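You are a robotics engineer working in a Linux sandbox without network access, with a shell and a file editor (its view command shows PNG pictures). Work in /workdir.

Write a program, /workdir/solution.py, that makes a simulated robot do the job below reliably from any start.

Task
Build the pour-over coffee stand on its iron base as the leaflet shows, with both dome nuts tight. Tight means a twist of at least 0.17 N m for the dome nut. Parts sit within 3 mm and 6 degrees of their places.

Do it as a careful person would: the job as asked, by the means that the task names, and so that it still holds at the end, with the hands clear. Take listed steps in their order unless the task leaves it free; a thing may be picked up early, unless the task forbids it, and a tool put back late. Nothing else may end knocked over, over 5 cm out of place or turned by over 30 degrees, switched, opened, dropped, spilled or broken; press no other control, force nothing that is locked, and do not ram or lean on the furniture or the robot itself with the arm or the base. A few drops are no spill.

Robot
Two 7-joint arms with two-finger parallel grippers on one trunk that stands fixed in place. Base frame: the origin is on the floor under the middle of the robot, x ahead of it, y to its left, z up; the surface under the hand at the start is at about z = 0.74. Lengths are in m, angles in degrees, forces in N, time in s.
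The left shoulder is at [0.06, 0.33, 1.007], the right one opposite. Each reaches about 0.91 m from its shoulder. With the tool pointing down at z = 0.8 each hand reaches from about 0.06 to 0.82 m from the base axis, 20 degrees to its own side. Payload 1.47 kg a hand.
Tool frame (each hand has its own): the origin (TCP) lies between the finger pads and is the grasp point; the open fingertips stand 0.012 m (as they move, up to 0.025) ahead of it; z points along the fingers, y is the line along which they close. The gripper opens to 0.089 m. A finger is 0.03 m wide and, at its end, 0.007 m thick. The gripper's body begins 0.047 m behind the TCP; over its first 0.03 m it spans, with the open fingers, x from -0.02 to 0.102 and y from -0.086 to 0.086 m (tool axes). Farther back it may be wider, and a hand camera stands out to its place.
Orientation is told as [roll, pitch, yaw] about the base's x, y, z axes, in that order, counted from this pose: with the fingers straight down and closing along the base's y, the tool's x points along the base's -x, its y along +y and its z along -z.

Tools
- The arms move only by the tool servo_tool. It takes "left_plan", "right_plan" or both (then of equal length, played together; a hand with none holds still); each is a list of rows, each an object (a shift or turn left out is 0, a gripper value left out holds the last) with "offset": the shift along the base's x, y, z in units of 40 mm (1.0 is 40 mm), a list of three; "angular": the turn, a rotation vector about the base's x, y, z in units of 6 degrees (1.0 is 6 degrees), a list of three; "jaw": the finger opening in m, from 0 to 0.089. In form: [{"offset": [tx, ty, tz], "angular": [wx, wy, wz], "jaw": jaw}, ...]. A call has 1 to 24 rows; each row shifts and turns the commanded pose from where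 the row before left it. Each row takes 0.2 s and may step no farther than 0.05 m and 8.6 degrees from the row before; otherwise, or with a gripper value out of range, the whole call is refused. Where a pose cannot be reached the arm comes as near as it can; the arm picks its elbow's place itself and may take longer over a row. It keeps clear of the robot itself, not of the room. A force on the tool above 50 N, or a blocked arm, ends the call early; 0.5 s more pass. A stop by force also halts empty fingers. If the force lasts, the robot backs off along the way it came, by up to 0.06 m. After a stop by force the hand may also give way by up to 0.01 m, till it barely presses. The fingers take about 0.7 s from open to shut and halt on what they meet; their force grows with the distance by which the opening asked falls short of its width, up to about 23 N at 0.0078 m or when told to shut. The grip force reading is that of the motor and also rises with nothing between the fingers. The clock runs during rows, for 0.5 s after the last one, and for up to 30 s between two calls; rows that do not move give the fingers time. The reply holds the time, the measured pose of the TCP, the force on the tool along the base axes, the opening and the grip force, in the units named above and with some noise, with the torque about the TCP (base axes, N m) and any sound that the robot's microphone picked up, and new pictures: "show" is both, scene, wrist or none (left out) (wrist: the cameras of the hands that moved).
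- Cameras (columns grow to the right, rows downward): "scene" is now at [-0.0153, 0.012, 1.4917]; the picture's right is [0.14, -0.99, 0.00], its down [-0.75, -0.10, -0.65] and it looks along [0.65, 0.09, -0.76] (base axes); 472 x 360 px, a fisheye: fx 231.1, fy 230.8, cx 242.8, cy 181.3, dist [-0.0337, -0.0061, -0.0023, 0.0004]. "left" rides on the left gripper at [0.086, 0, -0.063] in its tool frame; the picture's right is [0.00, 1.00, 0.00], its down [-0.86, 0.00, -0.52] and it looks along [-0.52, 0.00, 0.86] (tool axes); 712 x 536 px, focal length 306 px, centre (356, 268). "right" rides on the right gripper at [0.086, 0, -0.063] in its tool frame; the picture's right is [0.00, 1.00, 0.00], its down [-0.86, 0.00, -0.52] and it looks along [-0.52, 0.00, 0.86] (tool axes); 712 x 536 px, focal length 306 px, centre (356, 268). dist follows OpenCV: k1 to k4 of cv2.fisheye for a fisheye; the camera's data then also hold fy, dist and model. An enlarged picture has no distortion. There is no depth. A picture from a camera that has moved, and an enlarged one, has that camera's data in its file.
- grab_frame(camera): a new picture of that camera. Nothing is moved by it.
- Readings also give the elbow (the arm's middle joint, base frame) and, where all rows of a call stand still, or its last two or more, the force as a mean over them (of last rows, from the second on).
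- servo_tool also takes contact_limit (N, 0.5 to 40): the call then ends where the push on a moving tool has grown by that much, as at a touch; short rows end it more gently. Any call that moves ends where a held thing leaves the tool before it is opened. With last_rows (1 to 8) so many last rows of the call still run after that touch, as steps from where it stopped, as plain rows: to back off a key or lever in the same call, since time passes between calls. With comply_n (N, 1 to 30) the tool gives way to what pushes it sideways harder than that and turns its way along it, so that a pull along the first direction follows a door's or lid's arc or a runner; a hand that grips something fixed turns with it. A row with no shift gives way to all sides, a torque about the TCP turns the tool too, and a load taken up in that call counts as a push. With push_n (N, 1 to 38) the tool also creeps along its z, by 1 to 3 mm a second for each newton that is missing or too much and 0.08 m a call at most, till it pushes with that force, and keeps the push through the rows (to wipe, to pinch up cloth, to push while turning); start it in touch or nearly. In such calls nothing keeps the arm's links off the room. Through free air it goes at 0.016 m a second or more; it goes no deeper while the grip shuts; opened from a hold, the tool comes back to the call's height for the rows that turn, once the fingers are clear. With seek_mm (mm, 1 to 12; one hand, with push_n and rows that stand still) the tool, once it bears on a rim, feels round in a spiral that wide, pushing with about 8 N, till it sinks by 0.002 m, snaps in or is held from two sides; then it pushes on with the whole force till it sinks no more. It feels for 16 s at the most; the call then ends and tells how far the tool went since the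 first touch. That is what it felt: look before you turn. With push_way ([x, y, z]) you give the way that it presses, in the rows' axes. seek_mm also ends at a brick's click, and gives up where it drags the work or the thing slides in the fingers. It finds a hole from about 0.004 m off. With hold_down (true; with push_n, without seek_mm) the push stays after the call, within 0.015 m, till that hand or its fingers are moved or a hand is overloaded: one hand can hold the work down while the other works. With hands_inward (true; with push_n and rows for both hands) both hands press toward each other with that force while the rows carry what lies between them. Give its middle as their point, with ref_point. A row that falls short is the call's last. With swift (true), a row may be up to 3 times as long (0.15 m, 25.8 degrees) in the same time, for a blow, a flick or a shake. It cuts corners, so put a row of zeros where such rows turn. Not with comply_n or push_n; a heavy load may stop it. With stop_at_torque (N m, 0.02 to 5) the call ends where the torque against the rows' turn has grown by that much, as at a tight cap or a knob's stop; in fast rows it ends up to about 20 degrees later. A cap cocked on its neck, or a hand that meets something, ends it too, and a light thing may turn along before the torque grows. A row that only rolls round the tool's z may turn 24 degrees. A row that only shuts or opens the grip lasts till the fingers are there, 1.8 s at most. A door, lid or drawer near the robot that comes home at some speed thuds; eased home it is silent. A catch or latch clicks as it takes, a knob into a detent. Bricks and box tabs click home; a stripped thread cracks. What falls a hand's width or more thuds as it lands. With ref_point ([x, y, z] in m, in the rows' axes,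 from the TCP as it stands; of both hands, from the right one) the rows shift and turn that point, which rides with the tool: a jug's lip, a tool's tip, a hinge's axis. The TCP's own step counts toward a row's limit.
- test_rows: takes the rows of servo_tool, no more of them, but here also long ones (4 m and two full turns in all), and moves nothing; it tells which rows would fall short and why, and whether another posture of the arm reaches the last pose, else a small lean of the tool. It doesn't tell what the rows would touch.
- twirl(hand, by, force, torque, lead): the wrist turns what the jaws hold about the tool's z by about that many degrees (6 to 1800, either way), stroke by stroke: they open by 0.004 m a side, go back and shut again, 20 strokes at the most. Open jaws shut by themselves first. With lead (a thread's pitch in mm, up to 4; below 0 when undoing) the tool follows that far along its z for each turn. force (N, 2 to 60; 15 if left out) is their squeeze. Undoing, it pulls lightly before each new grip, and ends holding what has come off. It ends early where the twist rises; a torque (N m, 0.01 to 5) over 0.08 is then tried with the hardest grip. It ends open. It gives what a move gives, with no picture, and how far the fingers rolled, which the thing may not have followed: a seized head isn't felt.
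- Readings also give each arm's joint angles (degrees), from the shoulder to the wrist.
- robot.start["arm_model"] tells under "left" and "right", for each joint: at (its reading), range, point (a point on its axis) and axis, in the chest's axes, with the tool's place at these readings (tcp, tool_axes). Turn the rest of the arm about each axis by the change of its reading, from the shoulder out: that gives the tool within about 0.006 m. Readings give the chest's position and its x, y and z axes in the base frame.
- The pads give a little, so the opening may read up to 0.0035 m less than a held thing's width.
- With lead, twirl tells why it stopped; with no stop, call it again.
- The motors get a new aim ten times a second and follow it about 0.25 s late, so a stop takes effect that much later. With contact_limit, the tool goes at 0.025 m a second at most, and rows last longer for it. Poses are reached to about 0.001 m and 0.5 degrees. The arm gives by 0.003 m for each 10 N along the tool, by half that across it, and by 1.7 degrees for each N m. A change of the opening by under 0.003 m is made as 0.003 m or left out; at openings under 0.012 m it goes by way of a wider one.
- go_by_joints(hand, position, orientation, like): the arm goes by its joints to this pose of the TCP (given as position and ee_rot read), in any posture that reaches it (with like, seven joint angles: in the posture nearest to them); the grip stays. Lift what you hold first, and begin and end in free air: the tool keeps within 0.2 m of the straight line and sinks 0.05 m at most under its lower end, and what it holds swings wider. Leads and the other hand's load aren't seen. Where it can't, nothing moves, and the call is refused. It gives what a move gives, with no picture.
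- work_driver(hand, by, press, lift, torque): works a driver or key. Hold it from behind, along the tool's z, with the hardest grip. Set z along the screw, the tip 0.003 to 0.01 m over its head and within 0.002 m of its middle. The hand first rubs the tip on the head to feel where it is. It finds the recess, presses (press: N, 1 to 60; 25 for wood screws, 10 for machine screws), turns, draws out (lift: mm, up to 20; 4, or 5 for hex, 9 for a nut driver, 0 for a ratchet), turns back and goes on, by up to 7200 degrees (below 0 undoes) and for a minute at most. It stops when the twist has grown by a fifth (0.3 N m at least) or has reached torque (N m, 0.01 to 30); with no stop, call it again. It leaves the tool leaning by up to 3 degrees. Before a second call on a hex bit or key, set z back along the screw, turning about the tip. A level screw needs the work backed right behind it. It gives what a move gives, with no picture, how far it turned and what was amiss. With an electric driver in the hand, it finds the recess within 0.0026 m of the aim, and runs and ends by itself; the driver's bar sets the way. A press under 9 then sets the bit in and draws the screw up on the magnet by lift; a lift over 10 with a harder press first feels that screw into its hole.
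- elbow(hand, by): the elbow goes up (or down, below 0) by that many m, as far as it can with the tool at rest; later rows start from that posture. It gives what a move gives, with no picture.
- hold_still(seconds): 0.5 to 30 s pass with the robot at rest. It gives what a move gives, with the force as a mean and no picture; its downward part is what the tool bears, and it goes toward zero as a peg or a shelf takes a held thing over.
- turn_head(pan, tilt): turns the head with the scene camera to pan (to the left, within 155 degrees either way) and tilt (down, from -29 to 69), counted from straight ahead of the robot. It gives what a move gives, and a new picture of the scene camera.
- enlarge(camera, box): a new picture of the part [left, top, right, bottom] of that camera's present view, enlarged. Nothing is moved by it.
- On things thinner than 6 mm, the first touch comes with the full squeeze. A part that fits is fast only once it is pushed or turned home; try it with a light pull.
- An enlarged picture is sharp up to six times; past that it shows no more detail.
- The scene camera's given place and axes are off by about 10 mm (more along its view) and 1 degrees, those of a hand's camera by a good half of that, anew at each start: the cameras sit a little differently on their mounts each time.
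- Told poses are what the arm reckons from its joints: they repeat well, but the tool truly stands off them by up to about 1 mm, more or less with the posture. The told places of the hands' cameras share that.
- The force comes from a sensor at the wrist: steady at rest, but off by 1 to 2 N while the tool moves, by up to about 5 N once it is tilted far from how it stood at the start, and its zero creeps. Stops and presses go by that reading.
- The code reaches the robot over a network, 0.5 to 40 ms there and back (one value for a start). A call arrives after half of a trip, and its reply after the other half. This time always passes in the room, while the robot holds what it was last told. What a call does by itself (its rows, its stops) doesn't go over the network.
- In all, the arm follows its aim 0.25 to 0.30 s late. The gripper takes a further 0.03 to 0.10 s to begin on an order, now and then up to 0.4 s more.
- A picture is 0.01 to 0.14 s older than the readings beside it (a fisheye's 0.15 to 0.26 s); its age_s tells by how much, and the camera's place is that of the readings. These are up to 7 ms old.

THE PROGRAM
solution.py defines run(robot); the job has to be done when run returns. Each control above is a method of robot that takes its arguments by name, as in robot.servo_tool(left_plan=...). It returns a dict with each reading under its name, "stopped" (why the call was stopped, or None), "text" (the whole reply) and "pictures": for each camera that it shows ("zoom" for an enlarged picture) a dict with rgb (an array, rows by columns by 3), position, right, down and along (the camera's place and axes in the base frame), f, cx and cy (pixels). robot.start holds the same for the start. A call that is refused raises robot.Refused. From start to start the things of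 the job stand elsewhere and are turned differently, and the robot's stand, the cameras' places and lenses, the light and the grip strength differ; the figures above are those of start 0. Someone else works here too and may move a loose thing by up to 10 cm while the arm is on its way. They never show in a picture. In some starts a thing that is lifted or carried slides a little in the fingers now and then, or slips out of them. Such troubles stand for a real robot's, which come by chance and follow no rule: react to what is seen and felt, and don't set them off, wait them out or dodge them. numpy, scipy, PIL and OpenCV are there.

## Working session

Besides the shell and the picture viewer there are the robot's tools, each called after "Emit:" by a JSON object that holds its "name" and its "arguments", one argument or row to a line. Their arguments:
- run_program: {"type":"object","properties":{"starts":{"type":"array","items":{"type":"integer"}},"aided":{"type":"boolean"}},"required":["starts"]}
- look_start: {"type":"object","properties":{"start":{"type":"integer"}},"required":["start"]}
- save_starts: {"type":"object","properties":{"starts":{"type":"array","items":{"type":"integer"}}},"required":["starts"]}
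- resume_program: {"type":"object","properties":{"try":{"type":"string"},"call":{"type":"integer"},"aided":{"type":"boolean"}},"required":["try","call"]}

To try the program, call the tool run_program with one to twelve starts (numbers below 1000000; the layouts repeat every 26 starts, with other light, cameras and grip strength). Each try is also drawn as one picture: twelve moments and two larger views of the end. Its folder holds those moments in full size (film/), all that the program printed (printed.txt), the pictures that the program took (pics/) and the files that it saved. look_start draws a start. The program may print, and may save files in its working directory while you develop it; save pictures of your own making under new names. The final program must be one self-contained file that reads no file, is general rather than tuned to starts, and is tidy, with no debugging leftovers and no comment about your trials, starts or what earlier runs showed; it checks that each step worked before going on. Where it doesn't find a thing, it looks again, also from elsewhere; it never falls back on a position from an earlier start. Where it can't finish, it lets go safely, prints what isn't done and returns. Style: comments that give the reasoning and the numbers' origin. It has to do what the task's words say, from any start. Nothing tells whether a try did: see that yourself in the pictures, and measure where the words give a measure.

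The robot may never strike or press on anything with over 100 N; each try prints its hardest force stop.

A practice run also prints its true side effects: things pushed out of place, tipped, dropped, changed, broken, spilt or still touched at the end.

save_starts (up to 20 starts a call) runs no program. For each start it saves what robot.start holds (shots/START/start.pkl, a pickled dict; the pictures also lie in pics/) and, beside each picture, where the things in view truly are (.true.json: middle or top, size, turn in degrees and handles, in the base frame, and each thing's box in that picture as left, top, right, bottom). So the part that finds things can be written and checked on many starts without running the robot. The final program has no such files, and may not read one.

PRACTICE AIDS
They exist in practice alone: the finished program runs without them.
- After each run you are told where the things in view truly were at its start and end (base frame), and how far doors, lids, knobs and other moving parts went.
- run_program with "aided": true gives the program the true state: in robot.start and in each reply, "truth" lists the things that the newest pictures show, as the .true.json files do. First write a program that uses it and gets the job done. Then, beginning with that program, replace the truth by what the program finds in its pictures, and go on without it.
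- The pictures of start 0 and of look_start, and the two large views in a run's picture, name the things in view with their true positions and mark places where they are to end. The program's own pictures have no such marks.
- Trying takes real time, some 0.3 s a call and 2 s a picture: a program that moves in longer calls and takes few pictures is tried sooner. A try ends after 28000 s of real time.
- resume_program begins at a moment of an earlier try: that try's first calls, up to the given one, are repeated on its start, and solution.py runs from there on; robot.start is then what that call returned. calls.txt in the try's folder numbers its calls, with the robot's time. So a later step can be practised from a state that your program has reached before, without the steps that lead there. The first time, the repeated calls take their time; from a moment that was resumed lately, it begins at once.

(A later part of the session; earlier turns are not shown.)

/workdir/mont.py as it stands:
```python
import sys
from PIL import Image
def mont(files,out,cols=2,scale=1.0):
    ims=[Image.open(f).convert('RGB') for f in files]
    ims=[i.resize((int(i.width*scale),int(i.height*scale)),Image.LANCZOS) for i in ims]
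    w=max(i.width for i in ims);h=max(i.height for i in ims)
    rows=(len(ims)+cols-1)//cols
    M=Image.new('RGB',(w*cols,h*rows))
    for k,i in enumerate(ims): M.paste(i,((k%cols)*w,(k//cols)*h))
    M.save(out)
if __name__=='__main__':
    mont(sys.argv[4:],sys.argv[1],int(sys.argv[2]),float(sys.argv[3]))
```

```bash
cd /workdir && sed -n 726,960p solution.py; cat resume.sh lg.sh; cat build.sh
```

```text
        self.last = view if at is None else self.last
        return view


# ---------------------------------------------------------------- finding the parts

class Thing:
    """A part and where it was last seen."""

    def __init__(self, kind, pose):
        self.kind, self.pose = kind, pose

    @property
    def shape(self):
        return shape_at(self.kind, self.pose)

    def bodies(self, pose=None):
        pose = self.pose if pose is None else pose
        return [apply(pose, piece.corners) for piece in self.shape if piece.solid]

    def corners(self, pose=None):
        return np.vstack(self.bodies(pose))

    def gap(self, points, least=20 * MM):
        """The distance from the points to the part, if under least; below 0 inside it."""
        points = apply(inverse(self.pose), points)
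        for low, high, planes in facets(self.kind):
            near = points[((points > low - least) & (points < high + least)).all(1)]
            least = (near @ planes[:, :3].T + planes[:, 3]).max(1).min(initial=least)
        return least

    def covers(self, place):
        """Whether the place (x, y) lies within the part's outline, seen from above."""
        return any(outside(cv2.convexHull(np.float32(body[:, :2]))[:, 0], np.array([place]))[0] < 5 * MM
                   for body in self.bodies())


# For each kind, in the order of the search: how many there are, the foot's height over the table
# where it is laid out, the cue, heights (mm) and size of the patch that gives it away, how far
# that patch may lie from its middle, the turn after which it looks the same, the least support
# that a true sighting has, and its lean when it lies on its side (the flat ones don't).
Kind = namedtuple('Kind', 'count foot cue heights size slack period support lying')
KINDS = {
    'base': Kind(1, 0, DARK, (14,), 170 * MM, 60 * MM, 180, 0.55, None),
    'dripper': Kind(1, 0, GREEN, (62,), 80 * MM, 24 * MM, 0, 0.5, 76),
    'filter': Kind(1, 0, DARK, (60,), 80 * MM, 24 * MM, 0, 0.45, 69.5),
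    'bridge': Kind(1, 14 * MM, BRASS, (20,), 70 * MM, 50 * MM, 180, 0.5, None),
    'post': Kind(2, 8 * MM, WALNUT, (60, 85, 110), 22 * MM, 6 * MM, 90, 0.45, 90),
    'beaker': Kind(1, 0, GLASS, (5, 30), 55 * MM, 36 * MM, 0, 0.45, 90),
    'nut': Kind(2, 0, BRASS, (12,), 24 * MM, 10 * MM, 0, 0.6, 90),
}
TABLE_AREA = (0.26, 0.88, -0.42, 0.48)  # as far as the hands reach
TABLE_FRONT = 0.33  # a little inside the table's front edge


def sightings(kind, views, table, area, others):
    """Fits of upright things of this kind in the area, apart from the others; the surest first."""
    facts, shape, found = KINDS[kind], SHAPES[kind], []
    yaws = np.arange(0, facts.period, 15 if kind == 'post' else 6) if facts.period else [0]
    seeds = blobs(views, facts.cue, table + MM * np.array(facts.heights), facts.size, area)
    seeds = [seed for seed in seeds if not any(other.covers(seed) for other in others)]
    for x, y in seeds[:4 if facts.period == 180 else 8]:
        guesses = [shift(x, y, table + facts.foot) @ spin(z=yaw) for yaw in yaws]
        near = watching(views, guesses[0][None, :3, 3])
        if near:
            _, pose = scan(shape, guesses, near, facts.slack, max(2 * MM, facts.slack / 14))[0]
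            found.append(fit(shape, pose, near, spans=(4, 3, 2, 1.2, 0.7, 0.5)))
    distinct, taken = [], list(others)
    for seen in sorted(found, key=lambda seen: -seen.support):
        if seen.count > 25 and not any(other.covers(seen.pose[:2, 3]) for other in taken):
            distinct.append(seen)
            taken.append(Thing(kind, seen.pose))
    return distinct


def own_area(views, table, base):
    """This job's part of the table: from the base out to the tape, the table's edge and the leaflet.

    Parts of other jobs lie beyond them, and one of these looks just like a dome nut.
    """
    x, y, colour = level_map(views, [table], TABLE_AREA)
    # The yellow tape and the grey table differ from the wood in saturation, each all along a line.
    # Behind the base only the leaflet is paler than the wood; the posts and their shadows are richer.
    saturation, (base_x, base_y) = colour @ BRASS, base.pose[:2, 3]
    sides = y[0, (abs(saturation) > 0.15).mean(0) > 0.75]
    backs = x[(saturation[:, abs(y[0] - base_y) < 0.1] < -0.15).mean(1) > 0.4, 0]
    return (TABLE_AREA[0], min(backs[backs > base_x + 0.1], default=TABLE_AREA[1]),
            max(sides[sides < base_y - 0.1], default=TABLE_AREA[2]),
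            min(sides[sides > base_y + 0.1], default=TABLE_AREA[3]))


def middle(kind):
    """From a part's origin to half way up its axis."""
    return shift(z=Thing(kind, shift()).corners()[:, 2].max() / 2)


def lying(kind, step, propped=0):
    """The part's poses on its side, with its middle over the origin, for headings this far apart."""
    if KINDS[kind].lying is None:
        return []
    pose = spin(y=KINDS[kind].lying - propped) @ inverse(middle(kind))
    return [shift(z=-Thing(kind, pose).corners()[:, 2].min()) @ spin(z=yaw) @ pose for yaw in range(0, 360, step)]


def likely_poses(part, views, table, area):
    """Slide the part over the area tile by tile, in each way that it can rest.

    It may be on the table or on the base's plate and ring (20 mm), or propped from one to the other.
    """
    period, tile, found = KINDS[part.kind].period, 0.12, []
    standing = [spin(z=heading(part.pose[:3, 0]) + yaw) for yaw in np.arange(-period / 2, period / 2 + 1, 15)]
    upturned = [middle(part.kind) @ spin(x=180) @ inverse(middle(part.kind))] * (part.kind in UPTURNED)
    ways = [standing] if part.kind == 'nut' else [standing, lying(part.kind, 10), lying(part.kind, 10, 22), upturned]
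    for x, y in itertools.product(*(np.arange(low, high, tile) + tile / 2 for low, high in (area[:2], area[2:]))):
        near = watching(views, filled([block(45, 45, 0, 0)]) + [x, y, table])
        for poses in filter(None, ways):
            guesses = [shift(x, y, table + z) @ pose for z in (2 * MM, 20 * MM) for pose in poses]
            step = (3 if part.kind == 'nut' else 5) * MM
            found += scan(shape_at(part.kind, poses[0]), guesses, near, tile / 2, step)[:2]
    return [pose for _, pose in sorted(found, key=lambda pair: -pair[0])[:40]]


def try_pose(kind, guess, views, first_views):
    """(merit, pose) for a part that rests about like the guess, perhaps aslant on something.

    What the first survey shows at that pose too is not the part, but a look-alike.
    """
    shape, half, corners = shape_at(kind, guess), middle(kind), Thing(kind, guess).corners()
    near = watching(views, corners)
    guesses = [shift(z=z * MM) @ guess @ half @ spin(x, y) @ inverse(half)
               for x, y, z in itertools.product((-7, 0, 7), (-12, 0, 12), (-10, 0, 10))]
    _, pose = scan(shape, guesses, near, 12 * MM, 3 * MM)[0]
    seen = fit(shape, pose, near, LOOSE, (5, 4, 3, 2, 1.2, 0.7, 0.5), shift(*(pose @ half)[:3, 3]))
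    # From afar, a nut is too small and round to show a lean; it counts as upright till seen closely.
    if lean(seen.pose) < 25 or kind == 'nut':
        level = shift(*(seen.pose @ half)[:3, 3]) @ spin(z=heading(seen.pose[:3, 0])) @ inverse(half)
        level = fit(shape, level, near, UPRIGHT)
        seen = level if kind == 'nut' or level.support > seen.support - 0.08 else seen
    before = fit(shape, seen.pose, watching(first_views, corners), (1,) * 6, (1.2, 0.7, 0.5))
    # One full view gives about a point for each millimetre of the part's length.
    few = 0.6 * np.ptp(corners, axis=0).max() / MM
    now, then = (found.support * found.count / (found.count + few) for found in (seen, before))
    return now - then / 2, seen.pose


def search(part, hints, views, first_views, table, area):
    """(merit, pose) for a part that was moved or has fallen: near one of the hints, or anywhere."""
    def best(guesses):
        return max((try_pose(part.kind, guess, views, first_views) for guess in guesses), key=lambda pair: pair[0])

    _, pose = best(hints + likely_poses(part, views, table, area))
    # On their sides, the post's wood and the beaker's glass look the same end for end.
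    length = {'post': POST_WOOD, 'beaker': BEAKER_TOP}.get(part.kind)
    merit, pose = best([pose] + ([pose @ shift(z=length) @ spin(y=180)] if length and lean(pose) > 45 else []))
    return merit, shift(z=max(0, table - part.corners(pose)[:, 2].min())) @ pose


def tumbled(nut, views):
    """The best fit near a nut's last place: on its foot, on its side, or tipped onto its dome."""
    half, fits = middle('nut'), []
    for angle in (0, 90, 110, 130, 150):
        guesses = [shift(*(nut.pose @ half)[:3, 3]) @ spin(z=yaw) @ spin(y=angle) @ inverse(half)
                   for yaw in range(0, 360 if angle else 1, 15)]
        fits += [fit(nut.shape, guess, views, NEAR, frame=shift(*(guess @ half)[:3, 3]))
                 for _, guess in scan(nut.shape, guesses, views, 8 * MM, MM)[:4]]
    return max(fits, key=lambda seen: seen.support)


# Where the left hand looks from (x, y, z, yaw, tilt); the right one mirrors it. The turns about
# two axes make the camera's place on the hand measurable, and together the views cover the table.
SURVEY = ((0.52, 0.08, 1.00, -180, 0), (0.62, 0.22, 0.98, -165, 0), (0.62, 0.06, 0.98, -90, 0),
          (0.62, 0.16, 0.98, 0, 0), (0.73, 0.02, 0.98, 0, 35), (0.72, 0.22, 0.98, 0, 35),
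          (0.52, 0.14, 1.02, 0, 25))
PARK = (0.32, 0.62, 1.05, 45, 0)  # beyond the other hand's reach
# If something is not found, the hands look again from places that are shifted by this much.
NUDGES = ((0, 0, 0), (-0.07, 0.06, 0.04), (-0.12, -0.04, 0.02))


def station(arm, place, nudge=NUDGES[0]):
    x, y, z = np.add(place[:3], nudge)
    return hand(x, arm.sign * y, z, arm.sign * place[3], place[4])


def wood_colour(views, table):
    """The colour of the table's middle, as it would be if nothing were cut off at 255."""
    x, y = np.mgrid[0.36:0.8:CELL, -0.2:0.2:CELL]
    spots = np.dstack([x, y, np.full(x.shape, table)])
    pixels = 1.0 + np.vstack([sample(view.rgb, view.project(spots))[is_free(view.free, view.project(spots))]
                              for view in views])
    # Wood has about 1.4 times as much green as blue; iron and paper have less, and brass has more.
    wood = pixels[abs(pixels[:, 1] / pixels[:, 2] - 1.42) < 0.27]
    whole = wood[wood[:, 0] < 245]
    if len(whole) < 100:
        raise Trouble("the table's colour can't be made out")
    return np.median(whole / whole[:, 2:], axis=0) * np.median(wood[:, 2])


def refine_mount(arm, views):
    """Shift the camera's place so that the finger pads appear where they are."""
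    shape = [solid(corners, DARK) for corners in finger_blocks(arm.opening, ((14.3, 1.5, 1.2, 38),))]
    shape += [solid(corners) for corners in finger_blocks(arm.opening + 3 * MM, ((18, 30, -1, 90),))]
    offsets = []
    for view in views:
        bare = copy.copy(view)
        bare.free = np.ones_like(view.free)
        seen = fit(shape, view.tool, [bare], (2, 2, 2, 0.01, 0.01, 0.01), spans=(2, 1.2, 0.8))
        if seen.support > 0.5:
            offsets.append(view.pose[:3, :3].T @ (view.tool - seen.pose)[:3, 3])
    if len(offsets) >= 3:
        arm.eye = arm.eye @ shift(*np.median(offsets, axis=0))


def survey(arm, nudge):
    """Look the table over, and calibrate the hand's camera from the pictures."""
    views = []
    for place in SURVEY:
        arm.swing(station(arm, place, nudge))
        views.append(arm.look())
    arm.swing(station(arm, PARK))
    correction = calibrate(views)
    if correction is None:
        raise Trouble(f'the {arm.side} camera shows too little to be calibrated')
    arm.eye, arm.wood = arm.eye @ correction, wood_colour(views, arm.table)
    for view in views:
        view.develop(arm.wood)
        view.mount(arm.eye)
    refine_mount(arm, views)
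    for view in views:
        view.mount(arm.eye)
    return views


# ---------------------------------------------------------------- choosing grips and ways

def tips_at(height, width, yaw=0, tilt=0):
#!/bin/bash
# resume.sh RUN STEP [extra]: builds solution.py that goes on from the saved state before that step (= number of parts in the stand)
cd /workdir
python3 - "$1" "$2" <<'PY'
import pickle,sys
st=[s for s in pickle.load(open(f'runs/{sys.argv[1]}/data.pkl','rb'))['states'] if len(s['stand'])==int(sys.argv[2])][0]
open('tmp/_res.py','w').write(f'_ST={st!r}\ndef dev(robot):\n    _restore(robot,_ST).build()\n'); print('resume at call',st['call'])
PY
[ -n "$3" ] && cat "$3" >> tmp/_res.py
./build.sh dev tmp/_res.py
#!/bin/bash
# lg.sh RUN [from-pattern] : condensed log
f=$(ls -d /workdir/runs/$1 | tail -1)/log.txt
sed -n "/${2:-PLAN}/,\$p" $f | grep -v -E '^[0-9]+ t[0-9]+ . (travel|fly|take|swing|put|release|settle)<[a-z_<>]* +\[.*q \[[-0-9, ]*\] *$' | sed -E 's/ T \[[^]]*\]//; s/ +/ /g; s/(locate|measure_grip|fit_part)\/see //; s/\{.contact_limit.: [0-9.]*\}//; s/stopped in row ([0-9]+) \([a-z]+ hand\): TOUCH/touch\1/' | cut -c1-${W:-330}
#!/bin/bash
cd /workdir
if [ "$1" = dev ]; then cat src/[a-z]_*.py > solution.py; [ -n "$2" ] && cat "$2" >> solution.py
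else cat src/[a-y]_*.py | grep -v '^ *D(' > solution.py; fi
python3 -m py_compile solution.py && wc -l solution.py
```

```bash
cd /workdir && cat dbg.py; cat src/z_dev.py; ls runs/068_start492358/pics | sed -n 1,260p | grep png | tr '\n' ' '
```

```text
import numpy as np,cv2,pickle,json,glob,sys
from PIL import Image
def lib(*parts):
    import types
    m=types.ModuleType('lib'); src=''.join(open(f).read() for f in sorted(glob.glob('/workdir/src/[a-y]_*.py')))
    sys.modules['lib']=m; open('/workdir/tmp/_lib.py','w').write(src); exec(compile(src,'/workdir/tmp/_lib.py','exec'),m.__dict__); return m
L=lib()
def overlay(view,items,cover=(),mask=True):
    im=view.rgb.copy()
    if mask:
        m=view.hiding(cover).free; e=cv2.morphologyEx(m,cv2.MORPH_GRADIENT,np.ones((2,2),np.uint8))>0; im[e]=(0,120,255)
    for shape,T in items:
        shape=L.SHAPES[shape] if isinstance(shape,str) else shape
        ln=L.outline(shape,T,view,view.hiding(cover).free,5)
        if not len(ln.points): continue
        sc=view.scale(ln.points); off,seen=L.nearest_edges(view,ln,np.maximum(0.0005*sc,2.))
        ok=seen&(abs(off)<1.5*np.hypot(0.7,0.0002*sc))
        for u,o in zip(view.project(ln.points),ok): cv2.circle(im,tuple(((u-0.5)*8).astype(int)),7,(0,255,0) if o else (255,0,255),-1,cv2.LINE_AA,3)
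    return im
def sheet(ims,out,cols=2,scale=1):
    ims=list(ims)
    while len(ims)%cols: ims.append(ims[0]*0)
    a=np.vstack([np.hstack(ims[i:i+cols]) for i in range(0,len(ims),cols)])
    if scale!=1: a=cv2.resize(a,None,fx=scale,fy=scale,interpolation=cv2.INTER_AREA)
    Image.fromarray(a).save(out)
def oldviews(run,start,hand):
    out=[]
    for p in pickle.load(open(f'runs/{run}_start{start}/shots.pkl','rb')):
        if p['hand']==hand:
            T=np.eye(4);T[:3,3],T[:3,:3]=p['pose']; out.append(L.View(p,None,T,p['jaw']))
    return out
NAMES={'iron stand base':'base','walnut post':'post','glass beaker':'beaker','brass bridge':'bridge','teal dripper':'dripper','mesh filter':'filter','dome nut':'nut'}
def truth(s):
    d={}
    for c in ('scene','left','right'):
        for t in json.load(open(f'/workdir/shots/{s%26}/pics/000_{c}.true.json'))['things']:
            if t['name'] in NAMES: d[(t['name'],tuple(t['centre']))]=(NAMES[t['name']],L.shift(*t['centre'][:2],t['foot_top_z'][0])@L.spin(z=t['yaw']))
    return list(d.values())
def fmt(T): return '(%.1f %.1f %.1f) yaw %.1f lean %.1f'%(*(T[:3,3]*1e3),L.heading(T[:3,0]),L.lean(T))
def load(run):
    d=pickle.load(open(glob.glob(f'/workdir/runs/{run}/data.pkl')[0],'rb')); V=[]
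    for i,s in enumerate(d['views']):
        T=s['tool']; pic=dict(f=s['f'],cx=s['centre'][0],cy=s['centre'][1],rgb=cv2.imdecode(s['png'],1)[...,::-1].copy())
        V.append(Lazy(pic,np.linalg.inv(T)@s['pose'],s,i))
    return Views(V),{f[0]:f for f in d['fits']}
class Lazy:
    def __init__(s,pic,M,d,i): s.a=(pic,M,d,i); s.v=None
    def get(s):
        if s.v is None:
            pic,M,d,i=s.a; s.v=L.View(pic,d['tool'],M,d['opening'],d.get('wood',np.ones(3))); s.v.side=d['side']; s.v.id=i
        return s.v
class Views:
    def __init__(s,V): s.V=V
    def __len__(s): return len(s.V)
    def __getitem__(s,i): return [v.get() for v in s.V[i]] if isinstance(i,slice) else s.V[i].get()
def fitview(V,f,j):
    import copy
    v=copy.copy(V[f[4][j]]); fr=f[6].get('free')
    if fr is not None: v.free=np.unpackbits(fr[j])[:v.free.size].reshape(v.free.shape)
    return v
if __name__=='__main__':
    # dbg.py RUN scale cols items...   item: fN (fit N, all its views), fN:k (its k-th view) or vN (view)
    V,F=load(sys.argv[1]); ims=[]
    for it in sys.argv[4:]:
        if it[0]=='v': ims.append(V[int(it[1:])].rgb.copy()); cv2.putText(ims[-1],it,(5,20),0,0.7,(255,255,255),2)
        else:
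            n,name,sh,g,ids,a,k,T=F[int(it[1:].split(':')[0])]
            ks=[int(it.split(':')[1])] if ':' in it else range(min(3,len(ids)))
            for j in ks:
                v=fitview(V,F[n],j)
                ims.append(overlay(v,[(name if sh is None else [L.Piece(*p) for p in sh],T)])); cv2.putText(ims[-1],it+' v%d'%ids[j],(5,20),0,0.7,(255,255,255),2)
    sheet(ims,'/workdir/tmp/a.png',int(sys.argv[3]),float(sys.argv[2]))

# ================= DEV TAIL (not part of the program) =================
import sys,pickle,traceback,time as _time
_log=None; _n=[0]; _shots=[]; _truth={}
def D(*a): print(*a,file=_log); _log.flush()
def _fmt(T): return '(%.1f %.1f %.1f) yaw %.1f lean %.1f'%(*(T[:3,3]*1e3),heading(T[:3,0]),lean(T))
_fit=fit
def fit(shape,guess,views,*a,**k):
    r=_fit(shape,guess,views,*a,**k)
    who=sys._getframe(1).f_code.co_name
    if who not in('sightings','refine_mount','<listcomp>') and _log:
        name=next((n for n,s in SHAPES.items() if s is shape),'?'); _n[0]+=1
        D('  fit#%d %s/%s %s v%s sup %.2f n %d moved %s'%(_n[0],sys._getframe(2).f_code.co_name,who,name,[getattr(v,'id',-1) for v in views],r.support,r.count,np.round((r.pose-guess)[:3,3]*1e3,1)),_fmt(r.pose))
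        _fits.append((_n[0],name,shape if name=='?' else None,guess,[getattr(v,'id',-1) for v in views],a,dict(k,free=[np.packbits(v.free) for v in views] if len(views)<4 else None),r.pose))
    return r
_fits=[]
_look=Arm.look
def _lk(self,*a,**k):
    v=_look(self,*a,**k); v.id=len(_shots); _shots.append(dict(side=self.side,png=cv2.imencode('.jpg',v.rgb[...,::-1],[cv2.IMWRITE_JPEG_QUALITY,97,cv2.IMWRITE_JPEG_SAMPLING_FACTOR,cv2.IMWRITE_JPEG_SAMPLING_FACTOR_444])[1],pose=v.pose,f=v.f,centre=v.centre,tool=v.tool,opening=v.opening,wood=self.wood)); return v
_mount=View.mount
def _mt(self,eye):
    _mount(self,eye)
    if hasattr(self,'id'): _shots[self.id]['pose']=self.pose
View.mount=_mt
_dev=View.develop
def _dv(self,wood):
    _dev(self,wood)
    if hasattr(self,'id'): _shots[self.id]['wood']=wood
View.develop=_dv
Arm.look=_lk
class _Spy:
    def __init__(s,r): s.r=r; s.start=r.start; s.Refused=r.Refused; s.n=0
    def __getattr__(s,name):
        def f(**k):
            r=getattr(s.r,name)(**k); s.n+=1
            s.truth=r.get('truth') or []
            if name in('grab_frame','enlarge'): return r
            side='left' if 'left_plan' in k or k.get('hand')=='left' else 'right'
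            opt={a:b for a,b in k.items() if not a.endswith('_plan') and a not in('position','orientation','like','hand')}
            if side+'_position' in r:
                known=('time:','left_','right_','chest','head pan','left joints allow','right joints allow')
                extra=[l for l in r['text'].split('\n') if not l.startswith(known)]
                fr=sys._getframe(1); names=[]
                while fr and len(names)<3:
                    if fr.f_code.co_name not in('servo','follow','go'): names.append(fr.f_code.co_name)
                    fr=fr.f_back
                D('%d t%.0f %s %s %s'%(s.n,r['time'],side[0].upper(),'<'.join(names[:2]),opt or ''),np.round(np.array(r[side+'_position'])*1e3,1).tolist(),'F',r[side+'_ft_force'],'T',r[side+'_ft_torque'],'jaw %.1f/%.0f'%(r[side+'_grip_width']*1e3,r[side+'_grip_force']),'q',[int(q) for q in r[side+'_joint angles']],'STOP '+str(r['stopped']).replace('the force on the tool changed by as much as was asked; the commanded pose now lies on the row\'s line, as far along as the tool got','TOUCH') if r['stopped'] else '',[e for e in extra if e!=r['stopped']] or '')
            else: D(s.n,name,r['text'])
            return r
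        return f
def _save():
    out=_shots
    pickle.dump(dict(states=_states,views=out,fits=[(n,name,None if sh is None else [tuple(p) for p in sh],g,ids,a,k,T) for n,name,sh,g,ids,a,k,T in _fits]),open('data.pkl','wb'))
_states=[]; _spy=[None]; _fp=Job.fit_part
def _dump(job):
    th=job.parts+job.fixtures
    return dict(call=_spy[0].n,things=[(t.kind,t.pose.tolist()) for t in th],np=len(job.parts),stand=[th.index(t) for t in job.stand],area=[float(a) for a in job.area],arm=job.arms.index(job.arm),
      arms=[dict(told_eye=a.told_eye.tolist(),table=float(a.table),eye=a.eye.tolist(),aim=a.aim.tolist(),wood=a.wood.tolist()) for a in job.arms])
def _fit_part(self,seat):
    if _skip: return _skip.pop(0)
    _states.append(_dump(self)); D('STEP',len(self.stand),seat.kind,'call',_spy[0].n,'real %.0f'%(_time.time()-_t0)); return _fp(self,seat)
Job.fit_part=_fit_part; _skip=[]; _t0=_time.time()
def _restore(robot,st):
    P=robot.start.setdefault('pictures',{})
    for s_ in('left','right'): P.setdefault(s_,dict(position=[0,0,0],right=[1,0,0],down=[0,1,0],along=[0,0,1],rgb=np.zeros((9,9,3),np.uint8)))
    job=Job(robot); th=[Thing(k,np.array(p)) for k,p in st['things']]
    job.parts,job.fixtures=th[:st['np']],th[st['np']:]; job.stand=[th[i] for i in st['stand']]; job.area=tuple(st['area']); job.arm=job.arms[st['arm']]
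    for a,d in zip(job.arms,st['arms']): a.told_eye,a.table,a.eye,a.aim=np.array(d['told_eye']),d['table'],np.array(d['eye']),np.array(d['aim'])
    for a,d in zip(job.arms,st['arms']): a.wood=np.array(d.get('wood',[1,1,1]))
    _skip[:]=job.stand[1:]; _spy[0].n=st['call']; ff=job.far_first
    def far_first(seats):
        done=[t for t in job.stand if t.kind==seats[0].kind]
        return sorted(seats,key=lambda s:apart(s.pose(),done[0].pose)) if done else ff(seats)
    job.far_first=far_first
    return job
_run=globals().get('run')
def run(robot):
    global _log
    _log=open('log.txt','w'); t=_time.time()
    _spy[0]=_Spy(robot)
    try: (globals().get('dev') or _run)(_spy[0])
    except Exception: D(traceback.format_exc()); print('CRASH',traceback.format_exc()[-200:])
    import resource; D('real',round(_time.time()-t),'cpu',round(_time.process_time()),'MB',resource.getrusage(0).ru_maxrss//1024); _save()
000_left.png 000_right.png 000_scene.png 006_left.png 009_left.png 013_left.png 016_left.png 020_left.png 023_left.png 027_left.png 033_right.png 036_right.png 040_right.png 043_right.png 047_right.png 050_right.png 054_right.png 062_right.png 065_right.png 066_zoom.png 071_right.png 078_right.png 079_zoom.png 102_right.png 103_zoom.png 109_left.png 111_left.png 112_zoom.png 117_left.png 124_left.png 125_zoom.png 147_left.png 148_zoom.png 151_left.png 153_left.png 154_zoom.png 159_left.png 166_left.png 178_left.png 179_zoom.png 185_right.png 187_right.png 188_zoom.png 193_right.png 203_right.png 207_right.png 211_right.png 215_right.png 220_right.png 224_right.png 231_left.png 235_left.png 239_left.png 243_left.png 248_left.png 252_left.png 257_left.png 261_left.png 265_left.png 269_left.png 274_left.png 278_left.png 284_right.png 289_right.png 293_right.png 297_right.png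 301_right.png 305_right.png 310_right.png 314_right.png 318_right.png 322_right.png 326_right.png 331_right.png 337_left.png 341_left.png 345_left.png 350_left.png 354_left.png 358_left.png 365_right.png 366_zoom.png 370_right.png 376_right.png 389_right.png 390_zoom.png 393_right.png 395_right.png 396_zoom.png 400_right.png 407_right.png 408_zoom.png 414_right.png 415_zoom.png 422_right.png 423_zoom.png 429_right.png 430_zoom.png 436_right.png 437_zoom.png 447_right.png 458_right.png 462_right.png 466_right.png 470_right.png 474_right.png 478_right.png 485_left.png 489_left.png 493_left.png 497_left.png 501_left.png 505_left.png 512_right.png 513_zoom.png 517_right.png 523_right.png 524_zoom.png 532_right.png 533_zoom.png 542_right.png 543_zoom.png 551_right.png 552_zoom.png 561_right.png 562_zoom.png 573_right.png 584_right.png 588_right.png 592_right.png 
```

```bash
cd /workdir && ./build.sh dev && sed -n 190,232p runs/068_start492358/calls.txt | tr '\n' ';'
```

```text
1760 solution.py
190 242.3 s go_by_joints;191 243.1 s servo_tool;192 244.0 s servo_tool;193 244.0 s grab_frame;194 247.0 s go_by_joints;195 248.5 s servo_tool;196 252.1 s go_by_joints;197 252.9 s servo_tool;198 253.8 s servo_tool;199 253.8 s grab_frame;200 256.2 s go_by_joints;201 257.0 s servo_tool;202 257.9 s servo_tool;203 257.9 s grab_frame;204 260.2 s go_by_joints;205 261.0 s servo_tool;206 261.9 s servo_tool;207 261.9 s grab_frame;208 263.4 s go_by_joints;209 264.1 s servo_tool;210 265.1 s servo_tool;211 265.1 s grab_frame;212 266.8 s go_by_joints;213 267.5 s servo_tool;214 268.4 s servo_tool;215 268.5 s grab_frame;216 270.1 s go_by_joints;217 270.8 s servo_tool;218 271.7 s servo_tool;219 271.7 s grab_frame;220 288.8 s go_by_joints;221 289.5 s servo_tool;222 290.4 s servo_tool;223 290.4 s grab_frame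;224 293.0 s go_by_joints;225 293.7 s servo_tool;226 294.7 s servo_tool;227 294.7 s grab_frame;228 297.0 s go_by_joints;229 297.7 s servo_tool;230 298.6 s servo_tool;231 298.6 s grab_frame;232 300.2 s go_by_joints;
```

Emit:
{"name": "run_program", "arguments": {
  "starts": [492358],
  "aided": true
}}

```text
start 492358: the program ran to its end; ended at 739 s after 328 calls; force stops 0; side effects: none; picture: runs/069_start492358/film.png
truly, at the start (base frame, m): iron stand base middle [0.667, -0.048, 0.759], turned -93.0 degrees; walnut post middle [0.783, 0.0, 0.814], turned -94.0 degrees; walnut post middle [0.779, -0.06, 0.814], turned -94.0 degrees; glass beaker middle [0.699, 0.118, 0.786], turned 117.0 degrees; brass bridge middle [0.557, -0.081, 0.758], turned -90.0 degrees; teal dripper middle [0.519, -0.275, 0.773], turned 106.0 degrees; mesh filter middle [0.719, -0.261, 0.772], turned 143.0 degrees; dome nut middle [0.477, -0.068, 0.75], turned -88.0 degrees; dome nut middle [0.739, 0.192, 0.75], turned -111.0 degrees; bridge rest middle [0.557, -0.081, 0.747], turned -90.0 degrees; red tape gun middle [0.569, 0.354, 0.769], turned 10.0 degrees; crank grip middle [0.565, -0.388, 0.758], turned -90.0 degrees; crank nut middle [0.645, -0.378, 0.749], turned -90.0 degrees; crank spacer middle [0.645, -0.435, 0.744], turned -90.0 degrees; mill crank middle [0.565, -0.491, 0.751], turned -90.0 degrees
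truly, at the end (base frame, m): iron stand base middle [0.667, -0.048, 0.759], turned -93.0 degrees; walnut post middle [0.671, 0.028, 0.82], turned -95.0 degrees; walnut post middle [0.663, -0.124, 0.82], turned -95.0 degrees; glass beaker middle [0.666, -0.048, 0.8], turned 101.0 degrees; brass bridge middle [0.666, -0.049, 0.87], turned -93.0 degrees; teal dripper middle [0.666, -0.048, 0.895], turned 162.0 degrees; mesh filter middle [0.666, -0.049, 0.91], turned 126.0 degrees; dome nut middle [0.663, -0.124, 0.884], turned -116.0 degrees; dome nut middle [0.671, 0.028, 0.884], turned -107.0 degrees; brown carton back bottom flap middle [0.436, 0.57, 0.751], turned to 0.0 degrees (shut 90.0, open 0.0); brown carton right bottom flap middle [0.44, 0.54, 0.744], turned to -0.0 degrees (shut 90.0, open 0.0); brown carton front bottom flap middle [0.436, 0.71, 0.742], turned to 0.0 degrees (shut 90.0, open 0.0); brown carton left bottom flap middle [0.44, 0.74, 0.748], turned to 0.0 degrees (shut 90.0, open 0.0); brown carton back wall middle [0.525, 0.57, 0.751], turned to 178.0 degrees (shut 90.0, open 0.0); brown carton left wall middle [0.525, 0.74, 0.748], turned to 2.0 degrees (shut 90.0, open 0.0); ring burr middle [0.56, -0.728, 0.75], turned -90.0 degrees
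truly, parts that move: brown carton right top flap turns from 90 (shut) to 0 (open) degrees: -0 at the start, -0 to -0 on the way, -0 at the end; brown carton back top flap turns from 90 (shut) to 0 (open) degrees: 0 at the start, 0 to 0 on the way, 0 at the end; brown carton right wall turns from 90 (shut) to 0 (open) degrees: 2 at the start, 2 to 2 on the way, 2 at the end; brown carton back bottom flap turns from 90 (shut) to 0 (open) degrees: 0 at the start, 0 to 0 on the way, 0 at the end; brown carton right bottom flap turns from 90 (shut) to 0 (open) degrees: -0 at the start, -0 to -0 on the way, -0 at the end; brown carton front bottom flap turns from 90 (shut) to 0 (open) degrees: 0 at the start, 0 to 0 on the way, 0 at the end; brown carton left bottom flap turns from 90 (shut) to 0 (open) degrees: 0 at the start, 0 to 0 on the way, 0 at the end; brown carton back wall turns from 90 (shut) to 0 (open) degrees: 178 at the start, 178 to 178 on the way, 178 at the end
The stand is built.
```

```bash
cd /workdir && cp final_v8.py solution.py; ls runs/068_start492358/pics | grep png | sed -n 36,60p | tr '\n' ' '; P=runs/068_start492358/pics; python3 mont.py tmp/a.png 3 0.6 $P/185_right.png $P/187_right.png $P/193_right.png $P/203_right.png $P/207_right.png $P/211_right.png $P/215_right.png $P/220_right.png $P/224_right.png; sed -n 170,200p runs/068_start492358/calls.txt | tr '\n' ';'
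```

```text
154_zoom.png 159_left.png 166_left.png 178_left.png 179_zoom.png 185_right.png 187_right.png 188_zoom.png 193_right.png 203_right.png 207_right.png 211_right.png 215_right.png 220_right.png 224_right.png 231_left.png 235_left.png 239_left.png 243_left.png 248_left.png 252_left.png 257_left.png 261_left.png 265_left.png 269_left.png 170 223.8 s go_by_joints;171 224.5 s servo_tool;172 226.1 s servo_tool;173 226.1 s grab_frame;174 228.5 s go_by_joints;175 229.3 s servo_tool;176 230.2 s servo_tool;177 230.2 s grab_frame;178 232.5 s go_by_joints;179 233.3 s servo_tool;180 234.2 s servo_tool;181 234.2 s grab_frame;182 235.7 s go_by_joints;183 236.4 s servo_tool;184 237.4 s servo_tool;185 237.4 s grab_frame;186 239.1 s go_by_joints;187 239.8 s servo_tool;188 240.7 s servo_tool;189 240.7 s grab_frame;190 242.3 s go_by_joints;191 243.1 s servo_tool;192 244.0 s servo_tool;193 244.0 s grab_frame;194 247.0 s go_by_joints;195 248.5 s servo_tool;196 252.1 s go_by_joints;197 252.9 s servo_tool;198 253.8 s servo_tool;199 253.8 s grab_frame;200 256.2 s go_by_joints;
```

View /workdir/tmp/a.png

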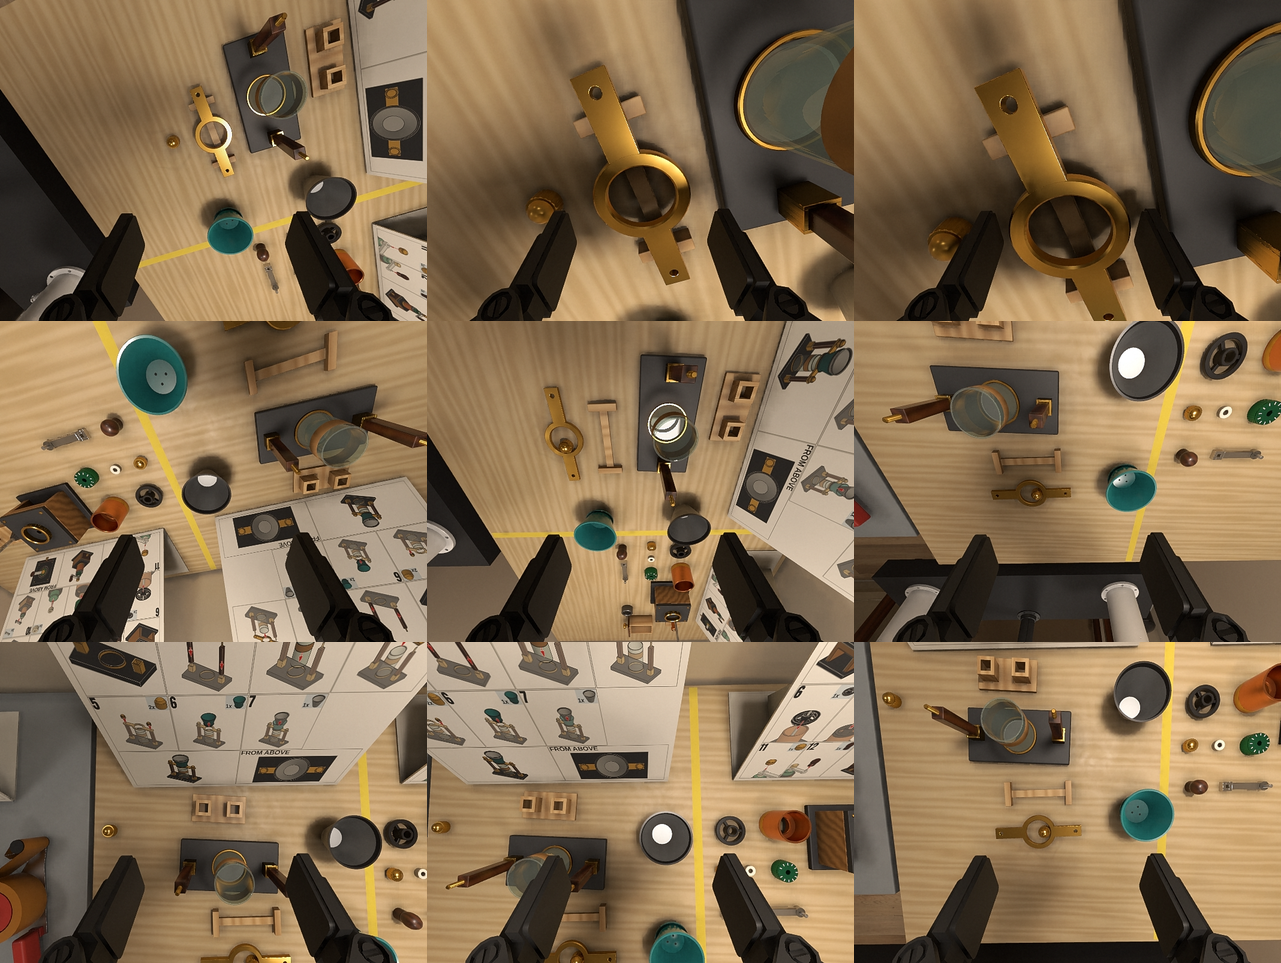

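```bash
cd /workdir && cat runs/068_start492358/pics/203_right.json | head -c 900; echo; sed -n 236,306p solution.py; sed -n 554,575p solution.py; sed -n 705,728p solution.py; grep -n STEP runs/069_start492358/log.txt; sed -n 140,170p runs/068_start492358/calls.txt | tr '\n' ';'; cat tmp/t12.py | head -60
```

```text
{"position": [0.5362, -0.1974, 1.0823], "right": [0.2566, 0.9665, 0.0011], "down": [0.8262, -0.22, 0.5186], "along": [0.5014, -0.1322, -0.8551], "f": 306.2, "cx": 356.0, "cy": 268.0, "age_s": 0.033}

def told_camera(picture):
    pose = shift(*picture['position'])
    axes = np.column_stack([picture['right'], picture['down'], picture['along']])
    pose[:3, :3] = Rotation.from_matrix(axes).as_matrix()
    return pose


def unclipped(rgb, wood):
    """The picture with what an overexposed table loses above 255 filled in from the next channel.

    Glass shows only as a tint, which is lost where the table's red is cut off. The table is nowhere
    over 1.3 times as bright as its median; what is much brighter is paper or glare, and stays as it is.
    """
    colour = rgb / wood
    table = np.clip((1.5 - colour[..., 2]) / 0.2, 0, 1)
    for k in (1, 0):
        guess = (rgb[..., k] > 250) * table * np.minimum(colour[..., k + 1], 1.3)
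        colour[..., k] = np.maximum(colour[..., k], guess)
    return np.float32(colour * wood)


class View:
    """A picture with its camera; eye is the camera's pose in the tool frame."""

    def __init__(self, picture, tool, eye, opening, wood):
        self.f, self.centre = picture['f'], np.array([picture['cx'], picture['cy']])
        self.rgb, self.tool, self.opening = picture['rgb'], tool, opening
        self.size = np.array(self.rgb.shape[1::-1])
        self.develop(wood)
        self.mount(eye)

    def develop(self, wood):
        """Work out the colours to go by; wood is the table's colour as this camera sees it."""
        # The offset keeps the grain of near-black pixels from counting as large relative steps.
        self.colour = cv2.GaussianBlur(unclipped(self.rgb, wood) + 12, (0, 0), 0.7)

    def mount(self, eye):
        """Place the camera, and mark as free the pixels that the hand itself does not fill."""
        self.pose = self.tool @ eye
        self.free = np.ones(self.rgb.shape[:2], np.uint8)
        self.free[max(0, int(self.centre[1] + 0.66 * self.f)):] = 0  # the camera's own housing
        self.free = self.hiding([apply(self.tool, b) for b in finger_blocks(self.opening)]).free

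    def local(self, points):
        return (points - self.pose[:3, 3]) @ self.pose[:3, :3]

    def project(self, points):
        p = self.local(points)
        return self.centre + self.f * p[..., :2] / np.maximum(p[..., 2:], 0.005)

    def scale(self, points):
        """Pixels per metre at these points."""
        return self.f / np.maximum(self.local(points)[..., 2], 0.005)

    def hull(self, corners):
        """The corners on a convex piece's outline, in order, and their pixels."""
        uv = self.project(corners).astype(np.float32)
        order = cv2.convexHull(uv, returnPoints=False).ravel()
        return corners[order], uv[order]

    def hiding(self, bodies):
        """This view with these convex bodies, and 2 pixels round them, no longer counted as free."""
        view, hidden = copy.copy(self), np.zeros_like(self.free)
        for corners in bodies:
            if self.local(corners)[:, 2].max() > 0.02:
                cv2.fillConvexPoly(hidden, np.int32(self.hull(corners)[1]), 1)
        view.free = self.free & (1 - cv2.dilate(hidden, np.ones((5, 5), np.uint8)))
        return view


class Arm:
    """One arm with its gripper and camera."""

    def __init__(self, robot, side):
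        self.robot, self.side = robot, side
        self.sign = 1 if side == 'left' else -1
        self.shoulder = np.array([0.06, 0.33 * self.sign, 1.007])
        self.table = 0.74  # the table's height as this arm reckons it; refined in the survey
        self.read(robot.start)
        # Rows count from the last commanded pose, which the arm misses by up to 0.7 mm.
        self.aim = self.pose
        self.eye = self.told_eye = inverse(self.pose) @ told_camera(robot.start['pictures'][side])
        self.wood = np.ones(3)  # the table's colour in this camera; measured in the survey
        self.last = None

    def read(self, reply):
        self.reply = reply
        self.pose = shift(*reply[f'{self.side}_position'])
        turn = Rotation.from_euler('xyz', reply[f'{self.side}_ee_rot'], degrees=True)
        self.pose[:3, :3] = turn.as_matrix() @ np.diag([-1, 1, -1])
        self.opening = reply[f'{self.side}_grip_width']

    def set_jaw(self, opening):
        self.servo([{'jaw': float(opening)}, {'offset': [0, 0, 0]}])

    def look(self, at=None):
        """A picture of the hand's camera; given points, an enlargement of them in the last one."""
        if at is None:
            picture = self.robot.grab_frame(camera=self.side)['pictures'][self.side]
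        else:
            uv, size = self.last.project(at), self.last.size
            low, high = uv.min(0) - 8, uv.max(0) + 8
            # Past six times, an enlargement shows no more detail.
            half = size / 2 * np.clip(((high - low) / size).max(), 1 / 6, 1)
            middle = np.clip((low + high) / 2, half, size - half)
            box = np.r_[middle - half, middle + half].round().astype(int).tolist()
            picture = self.robot.enlarge(camera=self.side, box=box)['pictures']['zoom']
        # The picture's data tell the tool's turn more finely than a reply does. The position stays
        # the reply's: the two differ by up to 1 mm, and it is the reply's that the rows go by.
        tool = told_camera(picture) @ inverse(self.told_eye)
        tool[:3, 3] = self.pose[:3, 3]
        self.pose = tool
        view = View(picture, tool, self.eye, self.opening, self.wood)
        self.last = view if at is None else self.last
        return view

56:STEP 1 post call 48 real 41
144:STEP 2 post call 86 real 77
229:STEP 3 beaker call 124 real 124
299:STEP 4 bridge call 152 real 185
370:STEP 5 nut call 183 real 221
465:STEP 6 nut call 219 real 398
560:STEP 7 dripper call 257 real 581
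625:STEP 8 filter call 292 real 617
140 182.5 s grab_frame;141 183.7 s servo_tool;142 188.1 s servo_tool;143 188.8 s servo_tool;144 189.9 s servo_tool;145 191.1 s servo_tool;146 192.0 s servo_tool;147 193.5 s servo_tool;148 196.2 s go_by_joints;149 197.0 s servo_tool;150 198.1 s servo_tool;151 198.1 s grab_frame;152 198.2 s enlarge;153 202.5 s go_by_joints;154 203.2 s servo_tool;155 206.2 s go_by_joints;156 207.7 s servo_tool;157 207.7 s grab_frame;158 210.3 s servo_tool;159 210.3 s grab_frame;160 210.4 s enlarge;161 211.2 s servo_tool;162 212.3 s servo_tool;163 214.0 s servo_tool;164 214.0 s grab_frame;165 215.7 s servo_tool;166 217.4 s servo_tool;167 219.1 s servo_tool;168 220.2 s servo_tool;169 221.2 s servo_tool;170 223.8 s go_by_joints;# which constraint binds for dropped parts
import sys; sys.path.insert(0,'/workdir/tmp'); import t9
from t9 import *
import re
def cases(kinds):
    out=[]
    for r in (1,4,5,6,8,11):
        for s,pose in pickle.load(open(f'tmp/found{r}.pkl','rb')):
            if pose is not None and s['kind'] in kinds: out.append((r,s['kind'],L.shift(z=0.74-s['arms'][s['arm']]['table'])@pose))
    for f in sorted(glob.glob('runs/02[0-9]_start*/data.pkl')):
        r=int(re.search(r'start(\d+)',f).group(1))%26
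        if r>12: continue
        log=open(f.replace('data.pkl','log.txt')).read().split('\n'); F={x[0]:x for x in pickle.load(open(f,'rb'))['fits']}
        seen=[]
        for i,l in enumerate(log):
            if l.startswith('FOUND') and l.split()[1] in kinds and float(l.split(' was')[0].split()[-1])>0.45:
                p=np.array([float(x) for x in re.search(r'\((.*?)\)',l).group(1).split()])/1e3
                T=min((x[7] for x in F.values()),key=lambda T:np.linalg.norm(T[:3,3]-p))
                if all(np.linalg.norm(p-q)>0.02 for q in seen): out.append((r,l.split()[1],T)); seen.append(p)
    return out
def setup(r,kind,pose):
    job=mk(r); t9.out=[]; res=[]
    def fit_part(seat):
        parts=[p for p in job.loose() if p.kind==seat.kind]
        if seat.kind==kind and len(parts)==1:
            parts[0].pose=pose; res.extend([parts[0],seat]); raise StopIteration
        parts[0].pose=seat.pose(); job.stand.append(parts[0]); return parts[0]
    job.fit_part=fit_part
    try: job.build()
    except StopIteration: pass
    return job,*res
if __name__=='__main__':
  for r,kind,pose in cases(sys.argv[1:]):
    job,part,seat=setup(r,kind,pose); things=job.obstacles(part); t=time.time()
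    H=L.holds(job.arms,kind,pose,things); t=time.time()-t
    (arm,rank),(g,m,turn)=max(H.items(),key=lambda kv:kv[1][1]); tool=pose@L.spin(z=turn)@g.tool; P=L.hand_points(g.opening,g.width)
    gaps={th.kind:round(L.clearance([tool,tool@L.BACK,L.LIFT@tool],P,[th])*1e3) for th in things}
    gaps={k:v for k,v in sorted(((th.kind,round(L.clearance([tool,tool@L.BACK,L.LIFT@tool],P,[th])*1e3)) for th in things),key=lambda kv:-kv[1]) if v<8}
    rel=L.inverse(job.stand[0].pose)@pose@L.middle(kind)
    print(r,kind,'mid',np.round(rel[:3,3]*1e3),'lean %.0f'%L.lean(pose),'| %.1f'%(m*1e3),arm.side,rank,'wrist %.0f'%L.wrap(L.heading(tool[:3,0])-arm.bearing(tool)),'reach %.0f'%(arm.spare_reach(tool)*1e3),'tl %.0f'%L.lean(tool@L.FINGERS_DOWN),gaps,'%.1fs'%t)
```

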